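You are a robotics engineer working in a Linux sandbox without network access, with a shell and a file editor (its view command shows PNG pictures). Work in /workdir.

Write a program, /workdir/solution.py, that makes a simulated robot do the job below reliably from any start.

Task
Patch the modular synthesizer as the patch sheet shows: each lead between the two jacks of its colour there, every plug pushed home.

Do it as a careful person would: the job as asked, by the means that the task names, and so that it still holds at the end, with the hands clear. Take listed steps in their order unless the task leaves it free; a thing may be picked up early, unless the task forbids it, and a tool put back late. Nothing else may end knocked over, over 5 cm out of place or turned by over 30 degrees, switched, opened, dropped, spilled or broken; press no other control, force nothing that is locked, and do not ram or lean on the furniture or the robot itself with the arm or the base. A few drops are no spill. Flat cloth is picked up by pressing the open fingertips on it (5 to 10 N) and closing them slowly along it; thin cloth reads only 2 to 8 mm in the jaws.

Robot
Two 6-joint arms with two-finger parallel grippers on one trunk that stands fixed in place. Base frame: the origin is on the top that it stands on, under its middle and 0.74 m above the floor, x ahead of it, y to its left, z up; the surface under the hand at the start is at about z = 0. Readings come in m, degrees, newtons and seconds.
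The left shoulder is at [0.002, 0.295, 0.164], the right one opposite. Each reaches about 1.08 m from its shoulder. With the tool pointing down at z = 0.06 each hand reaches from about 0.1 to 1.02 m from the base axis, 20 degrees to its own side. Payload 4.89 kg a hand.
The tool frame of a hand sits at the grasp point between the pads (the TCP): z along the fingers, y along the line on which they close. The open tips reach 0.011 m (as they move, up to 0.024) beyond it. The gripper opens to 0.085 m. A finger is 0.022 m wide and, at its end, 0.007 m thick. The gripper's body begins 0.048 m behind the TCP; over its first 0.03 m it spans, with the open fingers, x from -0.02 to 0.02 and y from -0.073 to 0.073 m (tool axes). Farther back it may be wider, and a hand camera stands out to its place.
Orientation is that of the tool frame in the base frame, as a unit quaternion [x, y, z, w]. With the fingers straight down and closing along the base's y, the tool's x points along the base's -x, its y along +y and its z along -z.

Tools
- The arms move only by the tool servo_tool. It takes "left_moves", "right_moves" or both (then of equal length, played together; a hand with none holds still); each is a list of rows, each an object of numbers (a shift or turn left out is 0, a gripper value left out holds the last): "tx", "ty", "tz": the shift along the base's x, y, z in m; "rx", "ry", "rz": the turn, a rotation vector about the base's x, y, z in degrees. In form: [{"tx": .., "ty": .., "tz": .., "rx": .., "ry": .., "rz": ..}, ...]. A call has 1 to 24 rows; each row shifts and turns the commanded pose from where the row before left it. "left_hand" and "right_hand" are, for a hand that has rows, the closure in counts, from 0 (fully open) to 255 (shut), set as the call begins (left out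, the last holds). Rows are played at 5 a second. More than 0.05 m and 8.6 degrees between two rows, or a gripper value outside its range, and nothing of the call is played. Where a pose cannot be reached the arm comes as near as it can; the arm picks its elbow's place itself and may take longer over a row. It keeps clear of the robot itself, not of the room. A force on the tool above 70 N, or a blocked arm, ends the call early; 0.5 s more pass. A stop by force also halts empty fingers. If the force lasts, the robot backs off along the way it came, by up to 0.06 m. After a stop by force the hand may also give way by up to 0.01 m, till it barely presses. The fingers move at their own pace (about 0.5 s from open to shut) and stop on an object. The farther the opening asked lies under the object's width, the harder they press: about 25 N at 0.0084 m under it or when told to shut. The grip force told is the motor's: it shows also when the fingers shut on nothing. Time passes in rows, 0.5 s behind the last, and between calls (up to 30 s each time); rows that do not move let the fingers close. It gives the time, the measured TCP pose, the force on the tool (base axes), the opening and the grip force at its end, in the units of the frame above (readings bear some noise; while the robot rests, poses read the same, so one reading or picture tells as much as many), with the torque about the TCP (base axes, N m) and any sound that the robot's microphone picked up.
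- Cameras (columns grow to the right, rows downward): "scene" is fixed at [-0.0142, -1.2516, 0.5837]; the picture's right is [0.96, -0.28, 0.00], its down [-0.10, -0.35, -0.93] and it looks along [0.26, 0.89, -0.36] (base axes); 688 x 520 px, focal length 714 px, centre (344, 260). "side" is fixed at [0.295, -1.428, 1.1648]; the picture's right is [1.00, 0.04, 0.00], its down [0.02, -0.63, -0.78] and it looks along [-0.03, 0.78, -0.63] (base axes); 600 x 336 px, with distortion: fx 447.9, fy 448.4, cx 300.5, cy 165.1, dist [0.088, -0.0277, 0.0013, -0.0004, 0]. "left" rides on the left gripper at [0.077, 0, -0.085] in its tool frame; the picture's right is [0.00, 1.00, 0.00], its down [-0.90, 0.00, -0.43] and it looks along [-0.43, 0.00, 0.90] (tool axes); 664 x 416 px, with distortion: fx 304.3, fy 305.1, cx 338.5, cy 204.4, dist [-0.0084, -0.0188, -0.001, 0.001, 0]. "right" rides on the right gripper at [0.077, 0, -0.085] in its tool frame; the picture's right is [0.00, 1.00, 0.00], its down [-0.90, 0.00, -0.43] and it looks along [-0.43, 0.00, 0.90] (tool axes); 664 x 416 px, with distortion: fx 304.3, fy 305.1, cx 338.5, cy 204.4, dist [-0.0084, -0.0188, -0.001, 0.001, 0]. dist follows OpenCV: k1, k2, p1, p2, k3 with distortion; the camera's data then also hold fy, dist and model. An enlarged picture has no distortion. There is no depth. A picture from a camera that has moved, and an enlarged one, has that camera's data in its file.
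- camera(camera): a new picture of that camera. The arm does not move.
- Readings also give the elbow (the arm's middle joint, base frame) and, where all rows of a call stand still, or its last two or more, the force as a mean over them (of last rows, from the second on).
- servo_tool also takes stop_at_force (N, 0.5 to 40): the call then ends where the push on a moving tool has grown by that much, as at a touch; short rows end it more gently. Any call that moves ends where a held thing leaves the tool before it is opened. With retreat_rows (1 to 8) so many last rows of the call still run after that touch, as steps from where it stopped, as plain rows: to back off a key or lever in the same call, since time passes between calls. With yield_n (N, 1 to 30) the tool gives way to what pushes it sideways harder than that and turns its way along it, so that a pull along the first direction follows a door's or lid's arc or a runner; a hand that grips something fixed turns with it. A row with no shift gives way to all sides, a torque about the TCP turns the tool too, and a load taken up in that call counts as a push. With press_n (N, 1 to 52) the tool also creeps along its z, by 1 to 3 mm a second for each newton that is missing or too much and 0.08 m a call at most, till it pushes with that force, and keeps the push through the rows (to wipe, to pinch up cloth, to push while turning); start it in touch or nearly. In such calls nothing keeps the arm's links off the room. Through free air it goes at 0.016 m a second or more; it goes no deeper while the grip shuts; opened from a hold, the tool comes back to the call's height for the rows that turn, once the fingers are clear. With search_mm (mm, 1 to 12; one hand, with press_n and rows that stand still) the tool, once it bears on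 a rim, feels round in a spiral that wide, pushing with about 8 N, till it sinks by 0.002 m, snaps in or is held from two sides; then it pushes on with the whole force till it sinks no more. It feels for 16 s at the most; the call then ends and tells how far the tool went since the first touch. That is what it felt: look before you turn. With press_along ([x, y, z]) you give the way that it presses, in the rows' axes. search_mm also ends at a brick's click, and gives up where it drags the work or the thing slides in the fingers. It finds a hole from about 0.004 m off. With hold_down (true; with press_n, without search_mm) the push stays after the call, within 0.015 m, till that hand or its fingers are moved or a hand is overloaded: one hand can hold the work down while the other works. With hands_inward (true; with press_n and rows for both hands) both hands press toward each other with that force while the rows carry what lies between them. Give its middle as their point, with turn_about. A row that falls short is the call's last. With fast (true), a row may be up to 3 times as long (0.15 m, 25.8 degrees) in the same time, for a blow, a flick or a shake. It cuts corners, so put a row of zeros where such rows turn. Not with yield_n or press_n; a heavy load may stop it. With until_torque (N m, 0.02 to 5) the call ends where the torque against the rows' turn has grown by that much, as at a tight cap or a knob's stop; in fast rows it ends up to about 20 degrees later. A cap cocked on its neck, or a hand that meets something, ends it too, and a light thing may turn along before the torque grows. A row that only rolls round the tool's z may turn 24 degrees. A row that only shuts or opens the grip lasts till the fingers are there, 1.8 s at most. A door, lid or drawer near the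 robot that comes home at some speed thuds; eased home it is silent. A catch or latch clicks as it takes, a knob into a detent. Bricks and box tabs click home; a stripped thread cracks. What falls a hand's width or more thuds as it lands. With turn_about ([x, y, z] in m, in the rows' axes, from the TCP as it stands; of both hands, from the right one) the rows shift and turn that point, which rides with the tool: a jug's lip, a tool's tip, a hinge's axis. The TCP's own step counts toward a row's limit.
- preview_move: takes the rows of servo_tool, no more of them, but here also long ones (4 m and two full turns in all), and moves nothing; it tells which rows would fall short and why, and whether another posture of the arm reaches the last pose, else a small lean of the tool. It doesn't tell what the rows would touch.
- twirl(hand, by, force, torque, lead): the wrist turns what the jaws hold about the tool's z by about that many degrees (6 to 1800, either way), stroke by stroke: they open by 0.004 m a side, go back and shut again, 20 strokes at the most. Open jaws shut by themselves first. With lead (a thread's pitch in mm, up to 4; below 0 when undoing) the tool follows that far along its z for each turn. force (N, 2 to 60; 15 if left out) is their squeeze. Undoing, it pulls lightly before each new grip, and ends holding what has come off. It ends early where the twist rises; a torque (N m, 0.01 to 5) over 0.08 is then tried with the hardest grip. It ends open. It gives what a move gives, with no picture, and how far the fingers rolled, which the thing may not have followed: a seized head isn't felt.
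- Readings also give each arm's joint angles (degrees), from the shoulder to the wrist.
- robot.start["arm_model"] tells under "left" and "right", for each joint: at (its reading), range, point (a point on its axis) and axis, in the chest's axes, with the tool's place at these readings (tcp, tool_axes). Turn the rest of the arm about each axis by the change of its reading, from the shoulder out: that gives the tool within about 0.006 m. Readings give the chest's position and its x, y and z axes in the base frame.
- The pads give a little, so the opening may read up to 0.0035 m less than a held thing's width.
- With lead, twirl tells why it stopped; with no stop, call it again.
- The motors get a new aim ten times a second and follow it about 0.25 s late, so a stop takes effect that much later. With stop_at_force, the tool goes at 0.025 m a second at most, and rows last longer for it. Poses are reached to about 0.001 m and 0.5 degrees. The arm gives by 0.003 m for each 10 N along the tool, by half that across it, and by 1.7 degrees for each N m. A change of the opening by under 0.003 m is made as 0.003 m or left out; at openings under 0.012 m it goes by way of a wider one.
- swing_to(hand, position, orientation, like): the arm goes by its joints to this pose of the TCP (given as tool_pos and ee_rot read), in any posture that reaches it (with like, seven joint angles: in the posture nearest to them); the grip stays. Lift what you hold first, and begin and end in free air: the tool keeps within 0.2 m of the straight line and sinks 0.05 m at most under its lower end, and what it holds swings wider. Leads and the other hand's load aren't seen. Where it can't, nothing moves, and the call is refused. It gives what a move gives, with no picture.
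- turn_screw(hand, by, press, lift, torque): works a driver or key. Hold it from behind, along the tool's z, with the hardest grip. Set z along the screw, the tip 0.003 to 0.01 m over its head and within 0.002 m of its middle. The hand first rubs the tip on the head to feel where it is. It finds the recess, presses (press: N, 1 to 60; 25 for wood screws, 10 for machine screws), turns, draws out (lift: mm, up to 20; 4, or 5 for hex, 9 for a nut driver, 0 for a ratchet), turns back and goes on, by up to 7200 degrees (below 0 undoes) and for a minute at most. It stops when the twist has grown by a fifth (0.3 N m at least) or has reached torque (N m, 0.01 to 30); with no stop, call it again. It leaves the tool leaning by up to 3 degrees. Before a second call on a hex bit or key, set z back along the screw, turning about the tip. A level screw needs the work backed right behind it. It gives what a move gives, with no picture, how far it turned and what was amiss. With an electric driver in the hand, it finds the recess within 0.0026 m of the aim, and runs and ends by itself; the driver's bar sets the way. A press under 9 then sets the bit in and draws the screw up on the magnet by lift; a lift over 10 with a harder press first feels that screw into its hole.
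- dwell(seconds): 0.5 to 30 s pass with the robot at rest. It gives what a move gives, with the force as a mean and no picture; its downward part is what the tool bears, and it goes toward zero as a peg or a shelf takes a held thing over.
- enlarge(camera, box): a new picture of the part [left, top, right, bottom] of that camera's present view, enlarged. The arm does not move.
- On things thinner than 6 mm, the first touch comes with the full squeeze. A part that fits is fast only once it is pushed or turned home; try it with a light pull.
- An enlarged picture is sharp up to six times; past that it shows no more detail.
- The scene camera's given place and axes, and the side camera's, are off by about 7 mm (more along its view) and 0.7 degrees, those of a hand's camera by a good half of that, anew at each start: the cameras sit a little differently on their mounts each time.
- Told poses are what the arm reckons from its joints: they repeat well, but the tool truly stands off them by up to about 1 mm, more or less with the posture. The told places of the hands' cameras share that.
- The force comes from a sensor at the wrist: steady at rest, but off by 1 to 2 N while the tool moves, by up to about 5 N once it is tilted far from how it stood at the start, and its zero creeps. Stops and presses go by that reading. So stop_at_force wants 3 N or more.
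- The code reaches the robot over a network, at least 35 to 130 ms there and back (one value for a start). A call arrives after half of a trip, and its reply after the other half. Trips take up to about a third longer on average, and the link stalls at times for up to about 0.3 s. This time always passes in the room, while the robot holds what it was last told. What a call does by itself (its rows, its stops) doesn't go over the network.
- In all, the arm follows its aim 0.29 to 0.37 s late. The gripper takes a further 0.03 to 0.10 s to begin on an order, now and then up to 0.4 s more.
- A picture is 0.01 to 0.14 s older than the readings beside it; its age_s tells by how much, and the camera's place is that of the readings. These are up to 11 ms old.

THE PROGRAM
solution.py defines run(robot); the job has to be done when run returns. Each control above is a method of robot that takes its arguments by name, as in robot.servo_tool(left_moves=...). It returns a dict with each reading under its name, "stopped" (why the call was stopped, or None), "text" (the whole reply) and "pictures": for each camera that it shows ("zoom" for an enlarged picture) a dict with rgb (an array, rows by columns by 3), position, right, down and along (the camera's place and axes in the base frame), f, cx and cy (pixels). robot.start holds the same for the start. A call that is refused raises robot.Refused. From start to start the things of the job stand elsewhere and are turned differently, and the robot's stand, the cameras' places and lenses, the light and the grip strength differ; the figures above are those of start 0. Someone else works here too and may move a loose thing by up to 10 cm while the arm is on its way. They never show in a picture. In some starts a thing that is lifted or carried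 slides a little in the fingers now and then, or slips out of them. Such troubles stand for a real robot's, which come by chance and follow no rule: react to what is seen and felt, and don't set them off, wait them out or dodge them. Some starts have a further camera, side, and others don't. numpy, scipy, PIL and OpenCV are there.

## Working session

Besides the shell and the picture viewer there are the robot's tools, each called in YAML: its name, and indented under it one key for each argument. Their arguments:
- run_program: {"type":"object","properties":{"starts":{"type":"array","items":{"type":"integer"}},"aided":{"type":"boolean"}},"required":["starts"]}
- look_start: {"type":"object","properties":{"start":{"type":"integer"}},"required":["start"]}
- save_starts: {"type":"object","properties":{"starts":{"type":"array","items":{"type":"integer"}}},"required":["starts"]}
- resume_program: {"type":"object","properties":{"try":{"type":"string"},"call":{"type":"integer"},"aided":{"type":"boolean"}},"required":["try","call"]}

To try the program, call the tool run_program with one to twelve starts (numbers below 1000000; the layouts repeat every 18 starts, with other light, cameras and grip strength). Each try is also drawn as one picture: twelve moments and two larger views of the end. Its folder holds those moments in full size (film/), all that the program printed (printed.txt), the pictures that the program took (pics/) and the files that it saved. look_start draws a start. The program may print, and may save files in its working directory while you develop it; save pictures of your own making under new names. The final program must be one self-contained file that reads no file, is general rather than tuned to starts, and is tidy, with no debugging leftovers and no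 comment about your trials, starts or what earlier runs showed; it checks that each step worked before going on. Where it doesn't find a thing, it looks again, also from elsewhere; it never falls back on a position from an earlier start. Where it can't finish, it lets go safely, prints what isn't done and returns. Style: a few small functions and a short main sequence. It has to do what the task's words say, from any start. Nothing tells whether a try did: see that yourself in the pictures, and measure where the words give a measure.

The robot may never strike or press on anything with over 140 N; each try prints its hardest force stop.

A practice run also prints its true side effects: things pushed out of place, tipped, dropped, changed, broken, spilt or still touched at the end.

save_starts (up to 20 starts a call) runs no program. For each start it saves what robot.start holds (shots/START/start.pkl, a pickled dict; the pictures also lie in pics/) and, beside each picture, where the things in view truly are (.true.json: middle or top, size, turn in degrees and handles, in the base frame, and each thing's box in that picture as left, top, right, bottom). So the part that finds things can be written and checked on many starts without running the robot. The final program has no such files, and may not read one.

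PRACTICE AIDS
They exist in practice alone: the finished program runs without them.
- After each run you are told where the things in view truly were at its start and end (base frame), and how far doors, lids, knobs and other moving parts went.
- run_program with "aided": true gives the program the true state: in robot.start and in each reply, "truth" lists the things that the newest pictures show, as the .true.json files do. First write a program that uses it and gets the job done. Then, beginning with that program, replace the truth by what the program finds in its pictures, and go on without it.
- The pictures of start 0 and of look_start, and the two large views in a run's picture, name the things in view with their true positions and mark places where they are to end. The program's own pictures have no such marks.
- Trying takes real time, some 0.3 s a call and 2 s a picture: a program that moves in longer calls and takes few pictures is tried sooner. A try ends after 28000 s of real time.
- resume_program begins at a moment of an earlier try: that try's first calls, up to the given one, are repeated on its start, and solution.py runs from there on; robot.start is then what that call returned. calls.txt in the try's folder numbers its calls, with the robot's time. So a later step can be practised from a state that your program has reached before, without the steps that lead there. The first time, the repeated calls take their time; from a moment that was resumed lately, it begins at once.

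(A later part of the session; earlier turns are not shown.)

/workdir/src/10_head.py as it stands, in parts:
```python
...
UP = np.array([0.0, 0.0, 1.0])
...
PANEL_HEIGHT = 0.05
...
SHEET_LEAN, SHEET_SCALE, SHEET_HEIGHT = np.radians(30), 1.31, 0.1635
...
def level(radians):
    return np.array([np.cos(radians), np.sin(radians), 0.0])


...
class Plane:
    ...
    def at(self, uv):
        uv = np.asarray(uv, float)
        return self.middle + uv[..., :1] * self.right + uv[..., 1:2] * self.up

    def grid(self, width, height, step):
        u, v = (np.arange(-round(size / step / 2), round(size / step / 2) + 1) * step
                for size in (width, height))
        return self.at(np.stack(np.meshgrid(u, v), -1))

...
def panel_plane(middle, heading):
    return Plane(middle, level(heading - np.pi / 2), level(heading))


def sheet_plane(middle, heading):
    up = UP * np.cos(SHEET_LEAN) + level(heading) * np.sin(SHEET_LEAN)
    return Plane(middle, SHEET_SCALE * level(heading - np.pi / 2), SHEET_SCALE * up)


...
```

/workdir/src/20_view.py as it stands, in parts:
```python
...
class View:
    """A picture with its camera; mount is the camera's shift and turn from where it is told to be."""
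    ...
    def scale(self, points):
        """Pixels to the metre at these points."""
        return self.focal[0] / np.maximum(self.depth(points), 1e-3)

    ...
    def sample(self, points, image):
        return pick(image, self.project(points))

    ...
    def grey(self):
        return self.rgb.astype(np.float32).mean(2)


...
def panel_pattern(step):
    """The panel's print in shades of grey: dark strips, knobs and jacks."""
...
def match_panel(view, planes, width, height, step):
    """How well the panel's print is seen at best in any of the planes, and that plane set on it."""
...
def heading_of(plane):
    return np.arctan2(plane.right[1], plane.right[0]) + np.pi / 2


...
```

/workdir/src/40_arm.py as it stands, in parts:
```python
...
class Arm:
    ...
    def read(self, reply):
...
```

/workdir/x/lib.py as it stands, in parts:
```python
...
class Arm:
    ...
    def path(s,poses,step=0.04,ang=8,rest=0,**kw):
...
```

```bash
cd /workdir && cat src/10_head.py src/20_view.py
```

```text
"""Patch the modular synthesizer as its patch sheet shows.

The hand cameras find the panel, are calibrated on its jacks, and read the sheet.
A plug is taken from the desk with the hand slanted, so that it can be turned pin down.
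While the first plug of a lead goes to its jack, the second is laid out on the desk.
"""
import functools
import itertools

import cv2
import numpy as np
from scipy.optimize import least_squares
from scipy.spatial.transform import Rotation

UP = np.array([0.0, 0.0, 1.0])

# The panel, from its middle: u to the right, v to the back. Jacks 0-9 are the front row.
PANEL_HEIGHT = 0.05
PANEL_HALF = np.array([0.162, 0.066])
COLUMNS = (np.arange(10) - 4.5) * 0.03
JACKS = np.array([(u, v) for v in (-0.0416, -0.005) for u in COLUMNS])
KNOBS = np.array([(u, 0.0375) for u in COLUMNS])
RING = 0.0052

# The sheet: its lean, the scale of its drawing and the height of the drawing's middle.
SHEET_LEAN, SHEET_SCALE, SHEET_HEIGHT = np.radians(30), 1.31, 0.1635

# A plug, along its axis from the front face of its barrel.
PIN, BARREL, SLEEVE, RADIUS = 0.014, 0.026, 0.036, 0.0055

# The hand, in the tool frame.
PAD_TIP, PAD_HALF = 0.0238, 0.011
EYE = np.array([0.077, 0.0, -0.085])
SIGHT = np.array([-0.204, 0.0, 0.979])
JOINT_RANGE = np.array([[-150, 150], [-60, 100], [10, 160], [-60, 267], [20, 160], [-171, 171]])
PARKED = np.array([0.0, -30.0, 95.0, 65.0, 90.0, 0.0])


class Trouble(Exception):
    """A step did not work."""


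# ---------------------------------------------------------------- geometry

def unit(v):
    v = np.asarray(v, float)
    return v / np.maximum(np.linalg.norm(v, axis=-1, keepdims=True), 1e-12)


def cross(a, b):
    return np.array([a[1] * b[2] - a[2] * b[1], a[2] * b[0] - a[0] * b[2], a[0] * b[1] - a[1] * b[0]])


def length(v):
    return float(np.linalg.norm(v))


def angle(a, b):
    return float(np.degrees(np.arccos(np.clip(unit(a) @ unit(b), -1, 1))))


def level(radians):
    return np.array([np.cos(radians), np.sin(radians), 0.0])


def turn(axis, degrees):
    return Rotation.from_rotvec(unit(axis) * np.radians(degrees)).as_matrix()


def frame(z, y):
    """Axes, as columns, with the given z and with y as near to the given one as can be."""
    z = unit(z)
    y = unit(y - z * (z @ y))
    return np.column_stack([cross(y, z), y, z])


def between(start, end, count):
    """Poses evenly spaced after one pose, up to and with another."""
    spin = Rotation.from_matrix(end[1] @ start[1].T).as_rotvec()
    return [(start[0] + (end[0] - start[0]) * t, Rotation.from_rotvec(spin * t).as_matrix() @ start[1])
            for t in np.arange(1, count + 1) / count]


def span(start, end):
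    """Distance and angle from one pose to another."""
    cosine = (np.trace(end[1] @ start[1].T) - 1) / 2
    return length(end[0] - start[0]), float(np.degrees(np.arccos(np.clip(cosine, -1, 1))))


def rod_gaps(points, rods):
    """Distances from points (rows) to the surfaces of rods (columns), each two ends and a radius."""
    start, along = rods[:, :3], rods[:, 3:6] - rods[:, :3]
    offset = points[:, None] - start
    share = np.clip((offset * along).sum(2) / np.maximum((along * along).sum(1), 1e-12), 0, 1)
    return np.linalg.norm(offset - share[..., None] * along, axis=2) - rods[:, 6]


class Plane:
    """A rectangle's middle with its right and up directions."""

    def __init__(self, middle, right, up):
        self.middle, self.right, self.up = np.asarray(middle, float), right, up

    def at(self, uv):
        uv = np.asarray(uv, float)
        return self.middle + uv[..., :1] * self.right + uv[..., 1:2] * self.up

    def grid(self, width, height, step):
        u, v = (np.arange(-round(size / step / 2), round(size / step / 2) + 1) * step
                for size in (width, height))
        return self.at(np.stack(np.meshgrid(u, v), -1))

    def moved(self, middle):
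        return Plane(middle, self.right, self.up)


def panel_plane(middle, heading):
    return Plane(middle, level(heading - np.pi / 2), level(heading))


def sheet_plane(middle, heading):
    up = UP * np.cos(SHEET_LEAN) + level(heading) * np.sin(SHEET_LEAN)
    return Plane(middle, SHEET_SCALE * level(heading - np.pi / 2), SHEET_SCALE * up)


# ---------------------------------------------------------------- the arms' shape

def forward(side, joints):
    """The tool's pose and the arm's links as rods; side is 1 for the left arm, -1 for the right."""
    pan, lift, bend, nod, tip, roll = np.radians(joints)
    ahead = level(-side * pan)
    inward = -side * cross(UP, ahead)
    shoulder = np.array([0.06, 0.42 * side, 0.164])
    elbow = shoulder + 0.425 * (ahead * np.sin(lift) + UP * np.cos(lift))
    wrist = elbow + 0.392 * (ahead * np.sin(lift + bend) + UP * np.cos(lift + bend))
    pitch = lift + bend - nod
    link = ahead * np.cos(pitch) - UP * np.sin(pitch)
    z = -(UP * np.cos(pitch) + ahead * np.sin(pitch)) * np.sin(tip) + inward * np.cos(tip)
    x = -link * np.cos(roll) + cross(z, link) * np.sin(side * roll)
    hub = wrist + 0.134 * inward + 0.1 * link
    rods = np.array([[*a, *b, r] for a, b, r in (
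        (shoulder - 0.164 * UP, shoulder, 0.075),
        (shoulder, shoulder + 0.145 * inward, 0.068),
        (shoulder + 0.138 * inward, elbow + 0.138 * inward, 0.056),
        (elbow + 0.145 * inward, elbow, 0.066),
        (elbow, wrist, 0.045),
        (wrist - 0.015 * inward, wrist + 0.134 * inward, 0.046),
        (hub - 0.125 * link, hub, 0.046),
        (hub - 0.025 * z, hub + 0.115 * z, 0.043))])
    return (hub + 0.242 * z, np.column_stack([x, cross(z, x), z])), rods


def inverse(side, pose):
    """The joints for a tool pose with the elbow up, or None."""
    place, axes = pose
    z = axes[:, 2]
    hub = place - 0.242 * z - [0.06, 0.42 * side, 0.164]
    radius = np.hypot(hub[0], hub[1])
    if radius < 0.17:
        return None
    heading = np.arctan2(hub[1], hub[0]) + side * np.arcsin(0.134 / radius)
    ahead = level(heading)
    pitch = (np.arctan2(-z @ ahead, -z[2]) + np.pi) % (2 * np.pi) - np.pi
    link = ahead * np.cos(pitch) - UP * np.sin(pitch)
    out, high = (hub - 0.1 * link) @ ahead, hub[2] - 0.1 * link[2]
    cosine = (out ** 2 + high ** 2 - 0.425 ** 2 - 0.392 ** 2) / (2 * 0.425 * 0.392)
    if abs(cosine) > 1:
        return None
    bend = np.arccos(cosine)
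    lift = np.arctan2(out, high) - np.arctan2(0.392 * np.sin(bend), 0.425 + 0.392 * cosine)
    tip = np.arccos(np.clip(-side * z @ cross(UP, ahead), -1, 1))
    roll = side * np.arctan2(axes[:, 0] @ cross(z, link), -axes[:, 0] @ link)
    joints = np.degrees([-side * heading, lift, bend, lift + bend - pitch, tip, roll])
    return joints if np.all((JOINT_RANGE[:, 0] < joints) & (joints < JOINT_RANGE[:, 1])) else None


@functools.lru_cache(maxsize=None)
def finger_points(opening):
    """Points on the two fingertips, in the tool frame."""
    across = np.linspace(-PAD_HALF, PAD_HALF, 5)
    layers = ((0.0, PAD_TIP), (0.0075, PAD_TIP), (0.0135, 0.018))
    return np.array([(x, side * (opening / 2 + y), z) for y, end in layers for x in across
                     for z in np.linspace(-0.012, end, 7) for side in (-1, 1)])


@functools.lru_cache(maxsize=None)
def hand_balls(opening):
    """Balls that hold the hand behind its fingertips, camera included, in the tool frame."""
    half = opening / 2
    balls = [(0.082, 0, -0.101, 0.023), (0.052, 0, -0.118, 0.012), (0, 0, -0.125, 0.043)]
    for side in (-1, 1):
        balls += [(0, side * (half + 0.011), -0.022, 0.017), (0, side * (half + 0.025), -0.030, 0.017),
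                  (0, side * (half + 0.008), -0.045, 0.020), (0, side * (half + 0.037), -0.048, 0.018),
                  (0, side * (half + 0.048), -0.067, 0.018), (0, side * 0.02, -0.080, 0.029)]
        balls += [(-0.046, side * 0.008, z, 0.013) for z in (-0.095, -0.115)]
    return np.array(balls)


def link_balls(rods):
    share = np.linspace(0, 1, 7)[:, None, None]
    centres = rods[:, :3] * (1 - share) + rods[:, 3:6] * share
    return np.column_stack([centres.reshape(-1, 3), np.tile(rods[:, 6], 7)])


# ---------------------------------------------------------------- the room

def solid(*faces):
    """A convex body from its faces, each an outward normal and a point."""
    return np.array([[*unit(normal), unit(normal) @ np.asarray(point, float)] for normal, point in faces])


def block(plane, low, high, top):
    """The upright block over a rectangle of a level plane."""
    return solid((-plane.right, plane.at(low)), (-plane.up, plane.at(low)),
                 (plane.right, plane.at(high)), (plane.up, plane.at(high)), (UP, top * UP))


def solid_gap(points, radii, solids):
    return min(((points @ body[:, :3].T - body[:, 3]).max(1) - radii).min() for body in solids)


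class Room:
    """What the arms have to keep clear of, and what has been plugged in so far."""

    MAST = np.array([[0, 0, 0, 0, 0, 0.07, 0.05], [-0.08, 0, 0.09, 0.03, 0, 0.09, 0.035],
                     [0, 0, 0.1, -0.2, 0, 0.8, 0.025]])

    def __init__(self):
        self.panel = self.sheet = None
        self.plugged = {}
        self.build()

    def jack(self, number):
        return self.panel.at(JACKS[number])

    def build(self):
        """hard stops everything, clutter all but the fingertips; cords may lie within soft."""
        x, y = np.eye(3)[:2]
        self.hard = [solid((UP, -0.001 * UP)), solid((-y, 0.57 * y)), solid((x, -0.36 * x))]
        self.clutter = [solid((UP, 0.008 * UP))]
        self.soft = [solid((UP, 0.03 * UP))]
        self.rods = self.MAST
        panel = self.panel
        if panel is None:
            self.soft.append(solid((UP, 0.27 * UP)))
            return
        top = panel.middle[2]
        self.hard += [block(panel, -PANEL_HALF + (0, 0.002), PANEL_HALF - (0, 0.002), top - 0.001),
                      solid((-panel.up, panel.at((0, 0.34)))),
                      block(panel, (0.6, -0.1), (2, 1), 0.3)]
        self.hard += [block(panel, (u - 0.007, -0.068), (u + 0.007, 0.068), top + 0.005)
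                      for u in (-0.156, 0.156)]
        self.clutter.append(block(panel, (0.4, -0.12), (2, 1), 0.024))
        self.soft.append(block(panel, -PANEL_HALF - (0, 0.04), PANEL_HALF, top + 0.06))
        self.hard.append(self.sheet_stand())
        knobs = [[*p, *(p + 0.011 * UP), 0.012] for p in panel.at(KNOBS)]
        self.rods = np.vstack([self.MAST, knobs])

    def sheet_stand(self):
        sheet = self.sheet
        if sheet is None:
            return block(self.panel, (-0.45, 0.09), (0.45, 1), 0.28)
        front = unit(cross(sheet.right, sheet.up))
        return solid((front, sheet.middle + 0.008 * front), (UP, 0.275 * UP),
                     (sheet.right, sheet.at((0.166, 0))), (-sheet.right, sheet.at((-0.166, 0))))

    def plug_rods(self, but=None):
        places = [self.jack(number) for number in self.plugged if number != but]
        return np.array([[*p, *(p + high * UP), radius] for p in places
                         for high, radius in ((BARREL - 0.002, 0.007), (SLEEVE, 0.0045))]).reshape(-1, 7)


# ---------------------------------------------------------------- pictures

class View:
    """A picture with its camera; mount is the camera's shift and turn from where it is told to be."""

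    def __init__(self, picture, mount):
        self.picture, self.rgb = picture, picture["rgb"]
        left, _, right = np.linalg.svd([picture["right"], picture["down"], picture["along"]])
        self.told = left @ right
        self.focal = np.array([picture["f"], picture.get("fy", picture["f"])])
        self.centre = np.array([picture["cx"], picture["cy"]]) - 0.5
        self.lens = np.asarray(picture.get("dist", np.zeros(5)), float)
        self.set_mount(mount)

    def set_mount(self, mount):
        self.eye = self.picture["position"] + mount[:3] @ self.told
        self.axes = Rotation.from_rotvec(mount[3:]).as_matrix() @ self.told

    def depth(self, points):
        return (points - self.eye) @ self.axes[2]

    def scale(self, points):
        """Pixels to the metre at these points."""
        return self.focal[0] / np.maximum(self.depth(points), 1e-3)

    def project(self, points):
        local = (points - self.eye) @ self.axes.T
        x, y = (np.clip(local[..., k] / np.maximum(local[..., 2], 1e-3), -2, 2) for k in (0, 1))
        k1, k2, p1, p2, k3 = self.lens
        square = np.minimum(x * x + y * y, 2)
        gain = 1 + square * (k1 + square * (k2 + square * k3))
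        bent = [x * gain + 2 * p1 * x * y + p2 * (square + 2 * x * x),
                y * gain + p1 * (square + 2 * y * y) + 2 * p2 * x * y]
        return np.stack(bent, -1) * self.focal + self.centre

    def shows(self, points):
        pixels = self.project(points)
        return np.all((pixels > 1) & (pixels < np.array(self.rgb.shape[1::-1]) - 2), axis=-1)

    def sample(self, points, image):
        return pick(image, self.project(points))

    def grey(self):
        return self.rgb.astype(np.float32).mean(2)


def pick(image, pixels):
    """An image's values at the given pixels, zero outside it."""
    flat = pixels.reshape(-1, 2).astype(np.float32)
    padded = np.vstack([flat, np.zeros((-len(flat) % 256, 2), np.float32)]).reshape(-1, 256, 2)
    values = cv2.remap(image, padded, None, cv2.INTER_LINEAR)
    return values.reshape(-1, *image.shape[2:])[:len(flat)].reshape(pixels.shape[:-1] + image.shape[2:])


@functools.lru_cache(maxsize=None)
def panel_pattern(step):
    """The panel's print in shades of grey: dark strips, knobs and jacks."""
    uv = Plane(np.zeros(3), *np.eye(3)[:2]).grid(0.3, 0.124, step / 2)[..., :2]
    pattern = np.full(uv.shape[:2], 0.7, np.float32)
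    pattern[(np.abs((uv[..., 0] + 0.03) % 0.06 - 0.03) < 0.0278) & (np.abs(uv[..., 1] + 0.0376) < 0.0154)] = 0.28
    for centres, radius, shade in ((KNOBS, 0.008, 0.22), (JACKS, RING, 0.48)):
        for centre in centres:
            pattern[np.linalg.norm(uv - centre, axis=2) < radius] = shade
    return cv2.GaussianBlur(pattern, (0, 0), 1.2)[::2, ::2].copy()


def match_panel(view, planes, width, height, step):
    """How well the panel's print is seen at best in any of the planes, and that plane set on it."""
    pattern = panel_pattern(step)
    best = (-1.0, None)
    for plane in planes:
        grid = plane.grid(width, height, step)
        flat = view.sample(grid, cv2.GaussianBlur(view.grey, (0, 0), 0.4 * step * view.scale(plane.middle)))
        _, score, _, (column, row) = cv2.minMaxLoc(cv2.matchTemplate(flat, pattern, cv2.TM_CCOEFF_NORMED))
        if score > best[0]:
            best = score, plane.moved(grid[row + pattern.shape[0] // 2, column + pattern.shape[1] // 2])
    return best


def heading_of(plane):
    return np.arctan2(plane.right[1], plane.right[0]) + np.pi / 2


def find_panel(view):
    planes = [panel_plane((0.33, 0, PANEL_HEIGHT), heading) for heading in np.radians(np.arange(-40, 41, 2))]
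    score, rough = match_panel(view, planes, 0.9, 0.6, 0.002)
    planes = [panel_plane(rough.middle, heading_of(rough) + change) for change in np.radians(np.arange(-2, 2, 0.5))]
    return match_panel(view, planes, 0.32, 0.14, 0.001) if score > 0.4 else (score, None)


def find_sheet(view, panel):
    score, sheet = 0, sheet_plane(panel.at((0, 0.23)) + (SHEET_HEIGHT - PANEL_HEIGHT) * UP, heading_of(panel))
    for reach, degrees, width, step in ((0.1, 20, 0.7, 0.003), (0.02, 4, 0.36, 0.002), (0.004, 1, 0.33, 0.001)):
        middle, heading = sheet.middle * (1, 1, 0) + SHEET_HEIGHT * UP, heading_of(sheet)
        planes = [sheet_plane(middle + level(heading) * reach * a, heading + np.radians(degrees) * b)
                  for a, b in itertools.product(np.linspace(-1, 1, 11), np.linspace(-1, 1, 9))]
        score, sheet = match_panel(view, planes, width, width - 0.18, step)
    return score, sheet


def find_rings(view, panel, reach=0.0045):
    """The numbers of the jacks whose rings are seen near their places, and the rings' pixels."""
    step = 0.0002
    offsets = Plane(np.zeros(3), *np.eye(3)[:2]).grid(0.0128, 0.0128, step)[..., :2]
    rim = np.exp(-0.5 * ((np.linalg.norm(offsets, axis=2) - RING) / 0.0004) ** 2).astype(np.float32)
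    outward = (unit(offsets) * rim[..., None]).astype(np.float32)
    numbers, pixels = [], []
    for number, place in enumerate(panel.at(JACKS)):
        grid = panel.moved(place).grid(0.0128 + 2 * reach, 0.0128 + 2 * reach, step)
        if not view.shows(grid[::len(grid) - 1, ::len(grid) - 1]).all():
            continue
        flat = cv2.GaussianBlur(view.sample(grid, view.grey), (0, 0), 1.5)
        slope = np.stack(np.gradient(flat)[::-1], -1) * (1 if number >= 10 else -1)
        size = np.linalg.norm(slope, axis=2, keepdims=True)
        slope = (slope / np.sqrt(size + 1e-3)).astype(np.float32)
        fit = cv2.matchTemplate(slope, outward, cv2.TM_CCORR)
        total = cv2.matchTemplate(np.sqrt(size).astype(np.float32), rim, cv2.TM_CCORR)
        _, peak, _, (column, row) = cv2.minMaxLoc(fit)
        if peak > 0.8 * total[row, column] and 0 < min(row, column) and max(row, column) < len(fit) - 1:
            shift = [(a - c) / (2 * (a - 2 * b + c)) for a, b, c in
                     (fit[row, column - 1:column + 2], fit[row - 1:row + 2, column])]
            uv = (np.array([column, row]) + shift - len(fit) // 2) * step
            numbers.append(number)
            pixels.append(view.project(panel.moved(place).at(uv)))
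    return numbers, np.array(pixels)


def adjust(panel, sightings):
    """The panel's pose and both cameras' mounts that explain the sightings (side, view, rings) best."""
    def unpack(x):
        return panel_plane(x[:3], x[3]), {1: x[4:10], -1: x[10:16]}, x[16:].reshape(-1, 3)

    def misfit(x):
        plane, mounts, wobble = unpack(x)
        parts = [wobble.ravel() / 0.0004, [(x[2] - PANEL_HEIGHT) / 0.001]]
        parts += [mount / np.repeat([0.004, 0.008], 3) for mount in mounts.values()]
        for (side, view, (numbers, pixels)), shift in zip(sightings, wobble):
            view.set_mount(mounts[side])
            places = plane.at(JACKS[numbers]) + shift
            parts.append(((view.project(places) - pixels) / view.scale(places)[:, None]).ravel() / 0.0002)
        return np.concatenate(parts)

    start = np.r_[panel.middle, heading_of(panel), np.zeros(12 + 3 * len(sightings))]
    return unpack(least_squares(misfit, start, loss="soft_l1", f_scale=2.0, x_scale=0.001).x)[:2]
```

```bash
cd /workdir && cat src/40_arm.py src/50_survey.py src/dev.py x/e4.py; cat x/show.py; cat tmp/mont.py
```

```text
# ---------------------------------------------------------------- an arm

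def counts(opening):
    return int(round(np.clip(253 - opening * 2850, 0, 255))) if opening > 0 else 255


class Arm:
    """One arm with its hand and camera."""

    def __init__(self, robot, side, room):
        self.robot, self.side, self.room = robot, side, room
        self.name = "left" if side > 0 else "right"
        self.mount = np.zeros(6)
        self.other = None
        self.heard = ""
        self.read(robot.start)

    def read(self, reply):
        self.pose = (np.array(reply[self.name + "_tool_pos"]),
                     Rotation.from_quat(reply[self.name + "_ee_rot"]).as_matrix())
        self.joints = np.delete(reply[self.name + "_joint angles"], 2)
        self.opening = reply[self.name + "_grip_width"]
        self.force = np.array(reply[self.name + "_ft_force"])
        self.heard += " ".join(line for line in reply["text"].splitlines() if line.startswith("heard"))
        rods = forward(self.side, self.joints)[1]
        self.rods = np.vstack([rods, [*(self.pose[0] - 0.1 * self.pose[1][:, 2]), *self.pose[0], 0.09]])
        return reply

    # --- what is free

    def gap(self, joints, opening, travelling=False, but=None):
        """The least room, beyond the margins, between the arm in this posture and anything else."""
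        room = self.room
        (place, axes), rods = forward(self.side, joints)
        tips = place + finger_points(opening) @ axes.T
        hand = hand_balls(opening)
        hand = np.column_stack([place + hand[:, :3] @ axes.T, hand[:, 3]])
        links = link_balls(rods[3:]) + (0, 0, 0, 0.012)
        balls = np.vstack([hand, links])
        fixed = np.vstack([room.rods, room.plug_rods(but)])
        robot = np.vstack([self.other.rods, room.MAST, rods[:2]])
        gaps = [solid_gap(tips, 0, room.hard + (room.soft if travelling else [])),
                solid_gap(balls[:, :3], balls[:, 3], room.hard + room.clutter + (room.soft if travelling else [])),
                rod_gaps(tips, fixed).min(), rod_gaps(tips[::7], robot).min() - 0.02,
                (rod_gaps(hand[:, :3], fixed).min(1) - hand[:, 3]).min(),
                (rod_gaps(balls[:, :3], robot).min(1) - balls[:, 3]).min() - 0.015,
                (rod_gaps(hand[:, :3], rods[2:5]).min(1) - hand[:, 3]).min() - 0.01,
                (rod_gaps(links[:, :3], rods[2:3]).min(1) - links[:, 3]).reshape(7, -1)[:, 3:].min()]
        return min(gaps)

    def posture(self, pose, opening, travelling=False, but=None):
        """The joints for a pose that is in reach and free, or None."""
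        joints = inverse(self.side, pose)
        margin = 0.008 if travelling else 0.0
        return joints if joints is not None and self.gap(joints, opening, travelling, but) > margin else None

    def can_follow(self, poses, opening, but=None):
        """Whether the arm gets from each of the poses to the next in a straight line."""
        last = inverse(self.side, poses[0])
        for start, end in zip(poses, poses[1:]):
            distance, degrees = span(start, end)
            for pose in between(start, end, int(max(distance / 0.015, degrees / 6)) + 1):
                joints = self.posture(pose, opening, but=but)
                if joints is None or last is None or np.abs(joints - last).max() > 40:
                    return False
                last = joints
        return True

    def route(self, goal, opening):
        """Postures that lead through free air to the goal, or None."""
        def steps(a, b):
            return np.linspace(a, b, int(np.abs(b - a).max() / 3) + 2)[1:]

        def free(a, b):
            least = min(0.005, self.gap(a, opening, True) - 0.003)
            return all(self.gap(joints, opening, True) > least for joints in steps(a, b))

        def raised(joints, by):
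            (place, axes), _ = forward(self.side, joints)
            higher = inverse(self.side, (place + by * UP, axes))
            return joints if higher is None else higher

        start = self.joints
        random = np.random.default_rng(0)
        ways = [[]] + [[raised(start, by), raised(goal, by)] for by in (0.05, 0.12, 0.2)]
        ways += [[raised(start, 0.05), via, raised(goal, 0.05)] for via in
                 np.clip(random.normal((start + goal + PARKED) / 3, 22, (80, 6)), *JOINT_RANGE.T)]
        for way in ways:
            legs = list(zip([start] + way, way + [goal]))
            if all(free(a, b) for a, b in legs):
                return [joints for a, b in legs for joints in steps(a, b)]
        return None

    # --- moving

    def servo(self, rows, opening=None, **options):
        moves = [dict(zip(("tx", "ty", "tz", "rx", "ry", "rz"), map(float, row))) for row in rows]
        options[self.name + "_moves"] = moves
        if opening is not None:
            options[self.name + "_hand"] = counts(opening)
        return self.read(self.robot.servo_tool(**options))

    def follow(self, poses, step=0.03, degrees=8.0, rest=0, **options):
        """Goes through the poses; returns why it was stopped, or None."""
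        rows, last = [], self.pose
        for pose in poses:
            distance, spin = span(last, pose)
            count = int(max(distance / step, spin / degrees)) + 1
            change = np.r_[pose[0] - last[0], Rotation.from_matrix(pose[1] @ last[1].T).as_rotvec(degrees=True)]
            rows += [change / count] * count
            last = pose
        rows += [np.zeros(6)] * rest
        for first in range(0, len(rows), 24):
            stopped = self.servo(rows[first:first + 24], **options)["stopped"]
            if stopped:
                return stopped
        return None

    def go(self, poses, **options):
        """Goes through the poses and checks that it got to the last."""
        stopped = self.follow(poses, **options)
        distance, degrees = span(self.pose, poses[-1])
        if stopped or distance > 0.02 or degrees > 4:
            raise Trouble(f"the {self.name} arm did not get there ({stopped or 'it fell short'})")

    def settle(self, pose):
        """Comes to rest exactly at a pose close by."""
        for _ in range(3):
            self.follow([pose], step=0.01, degrees=3, rest=2)
            distance, degrees = span(self.pose, pose)
            if distance < 0.0006 and degrees < 0.5:
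                break

    def shifted(self, by):
        return self.pose[0] + by, self.pose[1]

    def grip(self, opening):
        self.servo([np.zeros(6)] * 2, opening)

    def travel(self, goal, opening, rest=2):
        """Goes by the joints through free air to a posture."""
        if np.abs(goal - self.joints).max() < 0.5 and abs(self.opening - opening) < 0.004:
            return
        way = self.route(goal, max(opening, round(self.opening, 2)))
        if way is None:
            raise Trouble(f"the {self.name} arm finds no free way")
        poses = [forward(self.side, joints)[0] for joints in way]
        self.go(poses[(len(poses) - 1) % 2::2], step=0.048, degrees=8.4, rest=rest, opening=opening)

    def park(self):
        self.travel(PARKED, 0.0, rest=0)

    # --- looking

    def viewpoint(self, eye, target, heading=None):
        """The nearest free posture that sets the camera at eye with the target clear of the fingers."""
        postures = []
        for towards in [heading] if heading is not None else np.radians(np.arange(0, 360, 30)):
            axes = frame(target - eye, level(towards + np.pi / 2)) @ frame(SIGHT, np.eye(3)[1]).T
            postures.append(self.posture((eye - axes @ EYE, axes), 0.0, travelling=True))
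        postures = [joints for joints in postures if joints is not None]
        return min(postures, key=lambda joints: np.abs(joints - self.joints).max(), default=None)

    def view(self, around=None):
        """A new picture, enlarged on the given points if there are any."""
        if around is None:
            return View(self.robot.camera(camera=self.name)["pictures"][self.name], self.mount)
        place, axes = self.pose
        whole = self.robot.start["pictures"][self.name]
        size = np.array(whole["rgb"].shape[1::-1])
        along = axes @ unit([-0.43, 0, 0.9026])
        here = View({**whole, "position": place + axes @ EYE, "right": axes[:, 1],
                     "down": cross(along, axes[:, 1]), "along": along}, self.mount)
        pixels = here.project(np.reshape(around, (-1, 3)))
        half = size * np.clip((np.ptp(pixels, axis=0) / size).max(), 1 / 6, 1) / 2
        middle = np.clip((pixels.min(0) + pixels.max(0)) / 2, half, size - half)
        box = [int(round(edge)) for edge in np.r_[middle - half, middle + half]]
        return View(self.robot.enlarge(camera=self.name, box=box)["pictures"]["zoom"], self.mount)


# ---------------------------------------------------------------- the survey

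def outline(plane, half):
    return plane.at(np.array([(-1, -1), (1, -1), (1, 1), (-1, 1)]) * half)


def take_over(arm):
    """Gets the other arm out of the way."""
    arm.other.park()


def look_from(arm, eye, target, around=None, heading=None):
    """A picture of the target from eye, or None if the camera cannot get there."""
    joints = arm.viewpoint(np.asarray(eye, float), np.asarray(target, float), heading)
    if joints is None:
        return None
    arm.travel(joints, 0.0)
    return arm.view(around)


def locate_panel(arms):
    for arm, (x, y) in itertools.product(arms, ((0.34, 0.0), (0.34, 0.12), (0.34, -0.12), (0.42, 0.0))):
        take_over(arm)
        view = look_from(arm, (x - 0.04, y, 0.48), (x - 0.04, y, 0), heading=0.0)
        score, panel = find_panel(view) if view else (0, None)
        if score > 0.6:
            return panel
    raise Trouble("the synthesizer is not in sight")


def locate_sheet(arms, panel):
    """The sheet's plane and a picture that shows its drawing."""
    target = panel.at((0, 0.23)) + (SHEET_HEIGHT - PANEL_HEIGHT) * UP
    for arm, u in itertools.product(arms, (0.0, -0.1, 0.1)):
        take_over(arm)
        wide = sheet_plane(target, heading_of(panel))
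        view = look_from(arm, panel.at((u, -0.06)) + 0.35 * UP, target, outline(wide, (0.28, 0.12)), heading_of(panel))
        score, sheet = find_sheet(view, panel) if view else (0, None)
        if score > 0.6:
            yield sheet, arm.view(outline(sheet, (0.165, 0.08)))


def calibrate(arms, room):
    """Looks at the jacks from several sides, and so finds the panel and the cameras' mounts exactly."""
    panel, sightings = room.panel, []
    target = panel.at((0, -0.022))
    for arm in arms:
        take_over(arm)
        seen = 0
        for u, v, high, heading in ((0, 0, 0.2, 0), (0.03, -0.03, 0.23, 75), (0.12, -0.08, 0.2, 35),
                                    (0, -0.13, 0.14, 0), (-0.12, -0.08, 0.2, -35), (-0.03, -0.03, 0.23, -75),
                                    (0.06, 0, 0.28, 40), (-0.06, 0, 0.28, -40), (0, -0.05, 0.3, 0)):
            eye = panel.at((u * arm.side, v)) + high * UP
            view = look_from(arm, eye, target, outline(panel.moved(target), (0.15, 0.035)),
                             heading_of(panel) + np.radians(heading * arm.side)) if seen < 5 else None
            if view:
                seen_panel = match_panel(view, [panel], 0.33, 0.15, 0.001)[1]
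                rings = find_rings(view, seen_panel)
                if len(rings[0]) >= 8:
                    sightings.append((arm.side, view, rings))
                    seen += 1
        if seen < 3:
            raise Trouble(f"the {arm.name} camera does not see the jacks")
    room.panel, mounts = adjust(panel, sightings)
    room.build()
    for arm in arms:
        arm.mount = mounts[arm.side]


def wake(robot):
    """The two arms, raised and drawn back."""
    room = Room()
    arms = [Arm(robot, side, room) for side in (1, -1)]
    arms[0].other, arms[1].other = arms[::-1]
    for arm in arms:
        place, axes = arm.pose
        above = np.r_[place[:2], max(place[2], 0.42)]
        arm.go([(above, axes), (np.r_[min(place[0], 0.42), above[1:]], axes)])
    return arms, room


# ================= dev only
import pickle, time
np.set_printoptions(precision=4, suppress=True, linewidth=200)
LOG = []
def _wrap_view():
    plain = Arm.view
    def view(self, around=None):
        import inspect
        v = plain(self, around)
        tag = '/'.join(f.function for f in inspect.stack(0)[1:4])
        ok, jpg = cv2.imencode('.png', v.rgb)
        LOG.append(dict(tag=tag, cam=self.name, pic={k: x for k, x in v.picture.items() if k != 'rgb'}, png=jpg, mount=self.mount.copy(), tool=self.pose, opening=self.opening))
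        v.index = len(LOG) - 1
        return v
    Arm.view = view
_wrap_view()
STATE = {}
def dump():
    pickle.dump(dict(log=LOG, **STATE), open('log.pkl', 'wb'))
def plane_dict(p):
    return None if p is None else (p.middle, p.right, p.up)
def run(robot):
    t=time.process_time()
    arms,room=wake(robot)
    try:
        room.panel=locate_panel(arms); room.build(); rough=room.panel
        room.sheet,view=next(locate_sheet(arms,room.panel)); room.build()
        calibrate(arms,room)
        STATE.update(panel=plane_dict(room.panel),sheet=plane_dict(room.sheet),mounts=[a.mount for a in arms])
        print('panel',room.panel.middle,np.degrees(heading_of(room.panel)),'rough',rough.middle,'sheet',room.sheet.middle,np.degrees(heading_of(room.sheet)))
        print('mounts',arms[0].mount,arms[1].mount)
        for arm,ts in ((arms[1],[(0.18,-0.2),(0.45,-0.25)]),(arms[0],[(0.2,0.18),(0.4,0.25)])):
            take_over(arm)
            for x,y in ts:
                tg=np.array([x,y+room.panel.middle[1],0])
                look_from(arm,tg*[0.6,1,0]+[0.12,0,0.42],tg,outline(panel_plane(tg,0),(0.22,0.17)),0.0)
        look_from(arms[0],(0.36,0.3,0.55),(0.42,0.3,0),None,0.0)
        STATE['truth']=robot.camera(camera='scene').get('truth')
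    finally:
        dump(); print('cpu',time.process_time()-t)
import pickle,sys,cv2,glob
sys.path.insert(0,'/workdir/tmp')
from mont import mont
d=sorted(glob.glob('/workdir/runs/*'))[-1] if sys.argv[1]=='last' else sys.argv[1]
L=pickle.load(open(d+'/log.pkl','rb'))
idx=range(len(L)) if len(sys.argv)<5 else eval(sys.argv[4])
ims=[]
for i in [k for k in idx if k<len(L)]:
    im=L[i]['pic']['rgb'][...,::-1].copy()
    if im.shape[1]!=664: im=cv2.resize(im,None,fx=415/im.shape[0],fy=415/im.shape[0],interpolation=cv2.INTER_AREA)[:,:664]
    if L[i].get("cam") in("left","right") and L[i]["pic"]["down"][2]>0: im=im[::-1,::-1]
    im=im.copy(); cv2.putText(im,f"{i} {L[i]['tag']}",(5,20),0,0.7,(0,255,255),2); ims.append(im)
print(d,len(L))
mont(ims,int(sys.argv[2]),'/workdir/tmp/a.png',float(sys.argv[3]))
import cv2, numpy as np, sys
def mont(files, cols, out, scale=1.0):
    ims=[cv2.imread(f) if isinstance(f,str) else f for f in files]
    ims=[cv2.resize(i,None,fx=scale,fy=scale,interpolation=cv2.INTER_AREA if scale<1 else cv2.INTER_CUBIC) for i in ims]
    h=max(i.shape[0] for i in ims); w=max(i.shape[1] for i in ims)
    rows=(len(ims)+cols-1)//cols
    M=np.zeros((rows*h,cols*w,3),np.uint8)
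    for k,i in enumerate(ims):
        M[(k//cols)*h:(k//cols)*h+i.shape[0],(k%cols)*w:(k%cols)*w+i.shape[1]]=i
    cv2.imwrite(out,M)
if __name__=='__main__':
    mont(sys.argv[4:],int(sys.argv[2]),sys.argv[1],float(sys.argv[3]))
```

View /workdir/shots/0/pics/000_left.png

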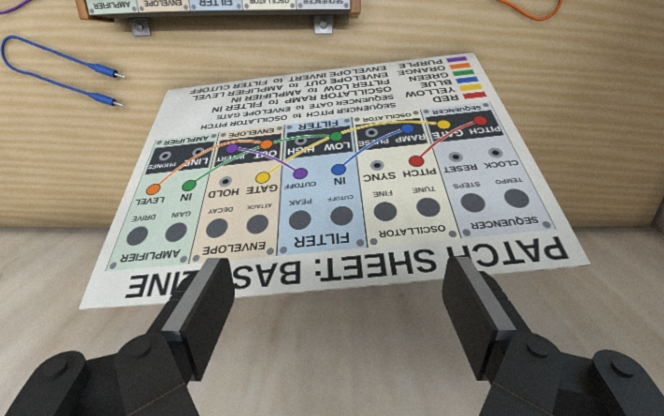

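View /workdir/shots/0/pics/000_scene.png

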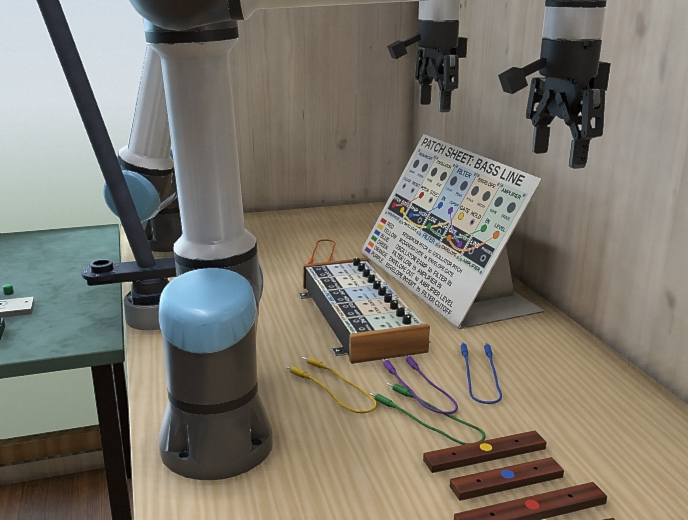

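```bash
cd /workdir && ls shots/0 shots/0/pics; cat shots/0/pics/000_scene.true.json | head -c 5000
```

```text
shots/0:
pics
start.pkl

shots/0/pics:
000_left.json
000_left.png
000_left.true.json
000_right.json
000_right.png
000_right.true.json
000_scene.json
000_scene.png
000_scene.true.json
000_side.json
000_side.png
000_side.true.json
{"time_s": 0.0, "things": [{"name": "red patch lead", "centre": [0.156, 0.16, 0.003], "corners": [[0.136, 0.218, 0.002], [0.139, 0.087, 0.005], [0.178, 0.089, 0.005], [0.165, 0.222, 0.002]], "top_z": 0.006}, {"name": "yellow patch lead", "centre": [0.265, -0.345, 0.003], "corners": [[0.22, -0.291, 0.005], [0.27, -0.403, 0.002], [0.297, -0.394, 0.002], [0.253, -0.269, 0.005]], "top_z": 0.006, "box": [308, 366, 377, 413]}, {"name": "yellow plug", "centre": [0.207, -0.272, 0.006], "size": [0.011, 0.011, 0.05], "yaw": -169.0, "tilt": 90, "foot_top_z": [0.0, 0.011], "box": [286, 366, 310, 379]}, {"name": "yellow plug", "centre": [0.241, -0.25, 0.006], "size": [0.011, 0.011, 0.05], "yaw": 42.0, "tilt": 90, "foot_top_z": [0.0, 0.011], "box": [303, 357, 326, 369]}, {"name": "blue patch lead", "centre": [0.482, -0.374, 0.003], "corners": [[0.447, -0.423, 0.002], [0.477, -0.432, 0.002], [0.526, -0.313, 0.005], [0.488, -0.3, 0.005]], "top_z": 0.006, "box": [465, 355, 502, 404]}, {"name": "blue plug", "centre": [0.496, -0.278, 0.006], "size": [0.011, 0.011, 0.05], "yaw": 60.0, "tilt": 90, "foot_top_z": [0.0, 0.011], "box": [460, 342, 469, 357]}, {"name": "blue plug", "centre": [0.534, -0.292, 0.006], "size": [0.011, 0.011, 0.05], "yaw": 131.0, "tilt": 90, "foot_top_z": [0.0, 0.011], "box": [484, 343, 493, 358]}, {"name": "green patch lead", "centre": [0.373, -0.461, 0.003], "corners": [[0.321, -0.407, 0.005], [0.386, -0.519, 0.002], [0.416, -0.505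, 0.002], [0.356, -0.388, 0.005]], "top_z": 0.006, "box": [395, 396, 486, 445]}, {"name": "green plug", "centre": [0.31, -0.387, 0.006], "size": [0.011, 0.011, 0.05], "yaw": 169.0, "tilt": 90, "foot_top_z": [0.0, 0.011], "box": [370, 393, 396, 408]}, {"name": "green plug", "centre": [0.345, -0.368, 0.006], "size": [0.011, 0.011, 0.05], "yaw": -172.0, "tilt": 90, "foot_top_z": [0.0, 0.011], "box": [388, 383, 413, 398]}, {"name": "orange patch lead", "centre": [0.398, 0.259, 0.003], "corners": [[0.353, 0.2, 0.005], [0.391, 0.185, 0.005], [0.434, 0.307, 0.002], [0.409, 0.322, 0.002]], "top_z": 0.006, "box": [311, 239, 336, 259]}, {"name": "orange plug", "centre": [0.382, 0.164, 0.006], "size": [0.011, 0.011, 0.05], "yaw": -1.0, "tilt": 90, "foot_top_z": [0.0, 0.011]}, {"name": "purple patch lead", "centre": [0.381, -0.389, 0.007], "corners": [[0.354, -0.319, 0.005], [0.365, -0.438, 0.011], [0.404, -0.439, 0.003], [0.394, -0.318, 0.005]], "top_z": 0.014, "box": [394, 369, 458, 414]}, {"name": "purple plug", "centre": [0.353, -0.296, 0.006], "size": [0.011, 0.011, 0.05], "yaw": 175.0, "tilt": 90, "foot_top_z": [0.0, 0.011], "box": [383, 359, 397, 375]}, {"name": "purple plug", "centre": [0.393, -0.295, 0.006], "size": [0.011, 0.011, 0.05], "yaw": 23.0, "tilt": 90, "foot_top_z": [0.0, 0.011], "box": [405, 355, 419, 371]}, {"name": "patch sheet", "centre": [0.594, 0.02, 0.133], "size": [0.42, 0.193, 0.265], "yaw": -84.0, "tilt": 0, "foot_top_z": [0.0, 0.265], "box": [361, 134, 545, 329]}]}
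```

```bash
cd /workdir && cat src/10_head.py src/20_view.py src/40_arm.py src/50_survey.py > tmp/lib_now.py && cat > tmp/t1.py <<'E'
import sys; sys.path.insert(0,'tmp')
from lib_now import *
import pickle
np.set_printoptions(precision=4, suppress=True)
s=pickle.load(open('shots/0/start.pkl','rb'))
v=View(s['pictures']['left'],np.zeros(6))
pl=sheet_plane((0.59,0.02,0.1635),np.radians(6))
g=pl.grid(0.4,0.25,0.001)
flat=v.sample(g,v.rgb)
cv2.imwrite('tmp/a.png',np.vstack([flat[::-1,:,::-1]]))
print(match_panel(v,[pl],0.33,0.15,0.001)[0])
for st in (0.003,0.002,0.001):
    p=panel_pattern(st); print(p.shape)
    sc,q=match_panel(v,[pl],0.7,0.52,st); print(st,sc,q.middle)
E
python tmp/t1.py
```

```text
0.77775639295578
(42, 101)
0.003 0.8255301117897034 [0.59   0.02   0.1635]
(63, 151)
0.002 0.7955909371376038 [0.59   0.02   0.1635]
(125, 301)
0.001 0.77775639295578 [0.5893 0.0199 0.1624]
```

View /workdir/tmp/a.png

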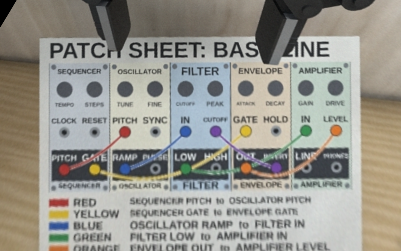

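```bash
cd /workdir && cat > tmp/t1.py <<'E'
import sys; sys.path.insert(0,'tmp')
from lib_now import *
import pickle,time
np.set_printoptions(precision=4, suppress=True)
s=pickle.load(open('shots/0/start.pkl','rb'))
view=View(s['pictures']['left'],np.zeros(6))
panel=panel_plane((0.367,-0.1,0.05),0)
score, sheet = 0, sheet_plane(panel.at((0, 0.23)) + (SHEET_HEIGHT - PANEL_HEIGHT) * UP, heading_of(panel))
print(sheet.middle,heading_of(sheet))
for reach, degrees, width, step in ((0.1, 20, 0.7, 0.003), (0.02, 4, 0.36, 0.002), (0.004, 1, 0.33, 0.001)):
    t=time.time()
    middle, heading = sheet.middle * (1, 1, 0) + SHEET_HEIGHT * UP, heading_of(sheet)
    planes = [sheet_plane(middle + level(heading) * reach * a, heading + np.radians(degrees) * b)
              for a, b in itertools.product(np.linspace(-1, 1, 11), np.linspace(-1, 1, 9))]
    score, sheet = match_panel(view, planes, width, width - 0.18, step)
    print(score,sheet.middle,np.degrees(heading_of(sheet)),time.time()-t)
E
python tmp/t1.py; python - <<'E'
import json,glob
for s in range(18):
    out=None
    for f in glob.glob(f'/workdir/shots/{s}/pics/*.true.json'):
        for t in json.load(open(f))['things']:
            if t['name']=='patch sheet': out=t
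    print(s,out and (out['centre'],out['yaw'],out['size']))
E
```

```text
[ 0.597  -0.1     0.1635] 0.0
1.0 [ 0.8333 -0.2643  0.3847] 14.999999999999996 0.45411181449890137
-0.10977096110582352 [ 0.8245 -0.2735  0.1317] 11.000000000000004 0.29485583305358887
-0.1088547557592392 [ 0.8122 -0.2757  0.1488] 10.000000000000002 0.7465629577636719
0 ([0.594, 0.02, 0.133], -84.0, [0.42, 0.193, 0.265])
1 None
2 None
3 None
4 None
5 None
6 None
7 None
8 None
9 None
10 None
11 None
12 None
13 None
14 None
15 None
16 None
17 None
```

```bash
cd /workdir && python - <<'E'
import json,glob,collections
for s in (1,2,14):
    names=collections.Counter()
    for f in sorted(glob.glob(f'/workdir/shots/{s}/pics/*.true.json')):
        for t in json.load(open(f))['things']:
            names[t['name']]+=1
    print(s,dict(names))
E
python - <<'E'
import re
p='/workdir/src/20_view.py'
s=open(p).read()
s=s.replace("""        flat = view.sample(grid, cv2.GaussianBlur(view.grey, (0, 0), 0.4 * step * view.scale(plane.middle)))
""","""        flat = view.sample(grid, smooth) + grain[:grid.shape[0], :grid.shape[1]]
""").replace("""    best = (-1.0, None)
    for plane in planes:
        grid""","""    smooth = cv2.GaussianBlur(view.grey, (0, 0), 0.4 * step * view.scale(planes[0].middle)) - view.grey.mean()
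    grain = np.random.default_rng(0).standard_normal((500, 500), np.float32)
    best = (-1.0, None)
    for plane in planes:
        grid""")
open(p,'w').write(s)
E
cat src/10_head.py src/20_view.py src/40_arm.py src/50_survey.py > tmp/lib_now.py; python tmp/t1.py
```

```text
1 {'red patch lead': 4, 'red plug': 8, 'yellow patch lead': 4, 'yellow plug': 8, 'blue patch lead': 4, 'blue plug': 8, 'green patch lead': 4, 'green plug': 8, 'orange patch lead': 4, 'orange plug': 8, 'purple patch lead': 4}
2 {'red patch lead': 4, 'red plug': 8, 'yellow patch lead': 4, 'yellow plug': 8, 'blue patch lead': 4, 'blue plug': 8, 'green patch lead': 4, 'green plug': 8, 'orange patch lead': 4, 'orange plug': 8, 'purple patch lead': 4}
14 {'red patch lead': 4, 'red plug': 8, 'yellow patch lead': 4, 'yellow plug': 8, 'blue patch lead': 4, 'blue plug': 8, 'green patch lead': 4, 'green plug': 8, 'orange patch lead': 4, 'orange plug': 4, 'purple patch lead': 4, 'purple plug': 4}
[ 0.597  -0.1     0.1635] 0.0
0.7765617370605469 [0.5883 0.0215 0.1669] 4.999999999999995 0.3794527053833008
0.8056228756904602 [0.5886 0.0189 0.1635] 5.999999999999996 0.26918792724609375
0.7903875112533569 [0.5883 0.0202 0.1646] 6.249999999999993 0.684685468673706
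```

```bash
cd /workdir && cat > mk.sh <<'E'
#!/bin/bash
# usage: mk.sh [extra files]; builds solution.py from src parts + dev + extras
cd /workdir
cat src/[0-9]*.py > tmp/lib_now.py
cat src/[0-9]*.py "$@" > solution.py
E
chmod +x mk.sh; ./mk.sh src/dev.py x/e4.py; wc -l solution.py
```

```text
722 solution.py
```

run_program:
  starts: [0,14]
  aided: true

```text
start 0: the program ran to its end; ended at 69 s after 41 calls; force stops 0; side effects: none; picture: runs/008_start0/film.png
truly, at the start (base frame, m): red patch lead middle [0.156, 0.16, 0.003]; yellow patch lead middle [0.265, -0.345, 0.003]; yellow plug middle [0.207, -0.272, 0.006], turned -169.0 degrees; yellow plug middle [0.241, -0.25, 0.006], turned 42.0 degrees; blue patch lead middle [0.482, -0.374, 0.003]; blue plug middle [0.496, -0.278, 0.006], turned 60.0 degrees; blue plug middle [0.534, -0.292, 0.006], turned 131.0 degrees; green patch lead middle [0.373, -0.461, 0.003]; green plug middle [0.31, -0.387, 0.006], turned 169.0 degrees; green plug middle [0.345, -0.368, 0.006], turned -172.0 degrees; orange patch lead middle [0.398, 0.259, 0.003]; orange plug middle [0.382, 0.164, 0.006], turned -1.0 degrees; purple patch lead middle [0.381, -0.389, 0.007]; purple plug middle [0.353, -0.296, 0.006], turned 175.0 degrees; purple plug middle [0.393, -0.295, 0.006], turned 23.0 degrees; patch sheet middle [0.594, 0.02, 0.133], turned -84.0 degrees
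truly, at the end (base frame, m): red patch lead middle [0.156, 0.16, 0.003]; red plug middle [0.139, 0.064, 0.006], turned 143.0 degrees; red plug middle [0.179, 0.066, 0.006], turned 149.0 degrees; yellow patch lead middle [0.265, -0.345, 0.003]; yellow plug middle [0.207, -0.272, 0.006], turned -169.0 degrees; yellow plug middle [0.241, -0.25, 0.006], turned 42.0 degrees; blue patch lead middle [0.482, -0.374, 0.003]; blue plug middle [0.496, -0.278, 0.006], turned 60.0 degrees; blue plug middle [0.534, -0.292, 0.006], turned 131.0 degrees; green patch lead middle [0.373, -0.461, 0.003]; green plug middle [0.31, -0.387, 0.006], turned 169.0 degrees; green plug middle [0.345, -0.368, 0.006], turned -172.0 degrees; orange patch lead middle [0.398, 0.259, 0.003]; orange plug middle [0.345, 0.178, 0.006], turned 110.0 degrees; orange plug middle [0.382, 0.164, 0.006], turned -1.0 degrees; purple patch lead middle [0.381, -0.389, 0.007]
panel [ 0.3682 -0.0996  0.0489] -0.037846959936253165 rough [ 0.366 -0.1    0.05 ] sheet [0.5896 0.0191 0.1635] 6.249999999999993
mounts [-0.0003 -0.0007  0.0012  0.0059 -0.002  -0.0019] [ 0.0041 -0.0032  0.004  -0.0006 -0.004  -0.0033]
cpu 4.336150037

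start 14: the program ran to its end; ended at 74 s after 41 calls; force stops 0; side effects: none; picture: runs/008_start14/film.png
truly, at the start (base frame, m): red patch lead middle [0.125, 0.229, 0.003]; red plug middle [0.126, 0.132, 0.006], turned 153.0 degrees; red plug middle [0.165, 0.141, 0.006], turned 159.0 degrees; yellow patch lead middle [0.012, -0.223, 0.003]; yellow plug middle [0.049, -0.134, 0.006], turned 109.0 degrees; yellow plug middle [0.082, -0.156, 0.006], turned -16.0 degrees; blue patch lead middle [0.399, -0.321, 0.003]; blue plug middle [0.364, -0.231, 0.006], turned 90.0 degrees; blue plug middle [0.404, -0.224, 0.006], turned 160.0 degrees; green patch lead middle [0.122, -0.143, 0.003]; green plug middle [0.081, -0.055, 0.006], turned 43.0 degrees; green plug middle [0.12, -0.046, 0.006], turned 164.0 degrees; orange patch lead middle [0.205, 0.339, 0.003]; orange plug middle [0.176, 0.246, 0.006], turned 126.0 degrees; purple patch lead middle [0.272, -0.254, 0.003]; purple plug middle [0.281, -0.158, 0.006], turned 126.0 degrees
truly, at the end (base frame, m): red patch lead middle [0.125, 0.229, 0.003]; red plug middle [0.126, 0.132, 0.006], turned 153.0 degrees; red plug middle [0.165, 0.141, 0.006], turned 159.0 degrees; yellow patch lead middle [0.012, -0.223, 0.003]; yellow plug middle [0.049, -0.134, 0.006], turned 109.0 degrees; yellow plug middle [0.082, -0.156, 0.006], turned -16.0 degrees; blue patch lead middle [0.399, -0.321, 0.003]; blue plug middle [0.364, -0.231, 0.006], turned 90.0 degrees; blue plug middle [0.404, -0.224, 0.006], turned 160.0 degrees; green patch lead middle [0.122, -0.143, 0.003]; green plug middle [0.081, -0.055, 0.006], turned 43.0 degrees; green plug middle [0.12, -0.046, 0.006], turned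 164.0 degrees; orange patch lead middle [0.205, 0.339, 0.003]; orange plug middle [0.176, 0.246, 0.006], turned 126.0 degrees; orange plug middle [0.216, 0.242, 0.006], turned 15.0 degrees; purple patch lead middle [0.272, -0.254, 0.003]
panel [0.2675 0.0496 0.0491] -0.001850448980660351 rough [0.265 0.051 0.05 ] sheet [0.4687 0.0844 0.1669] 8.500000000000005
mounts [-0.0008 -0.0017  0.0069  0.0042  0.0019 -0.0024] [-0.0017 -0.0001  0.004  -0.0012  0.0003  0.0051]
cpu 4.544445209
```

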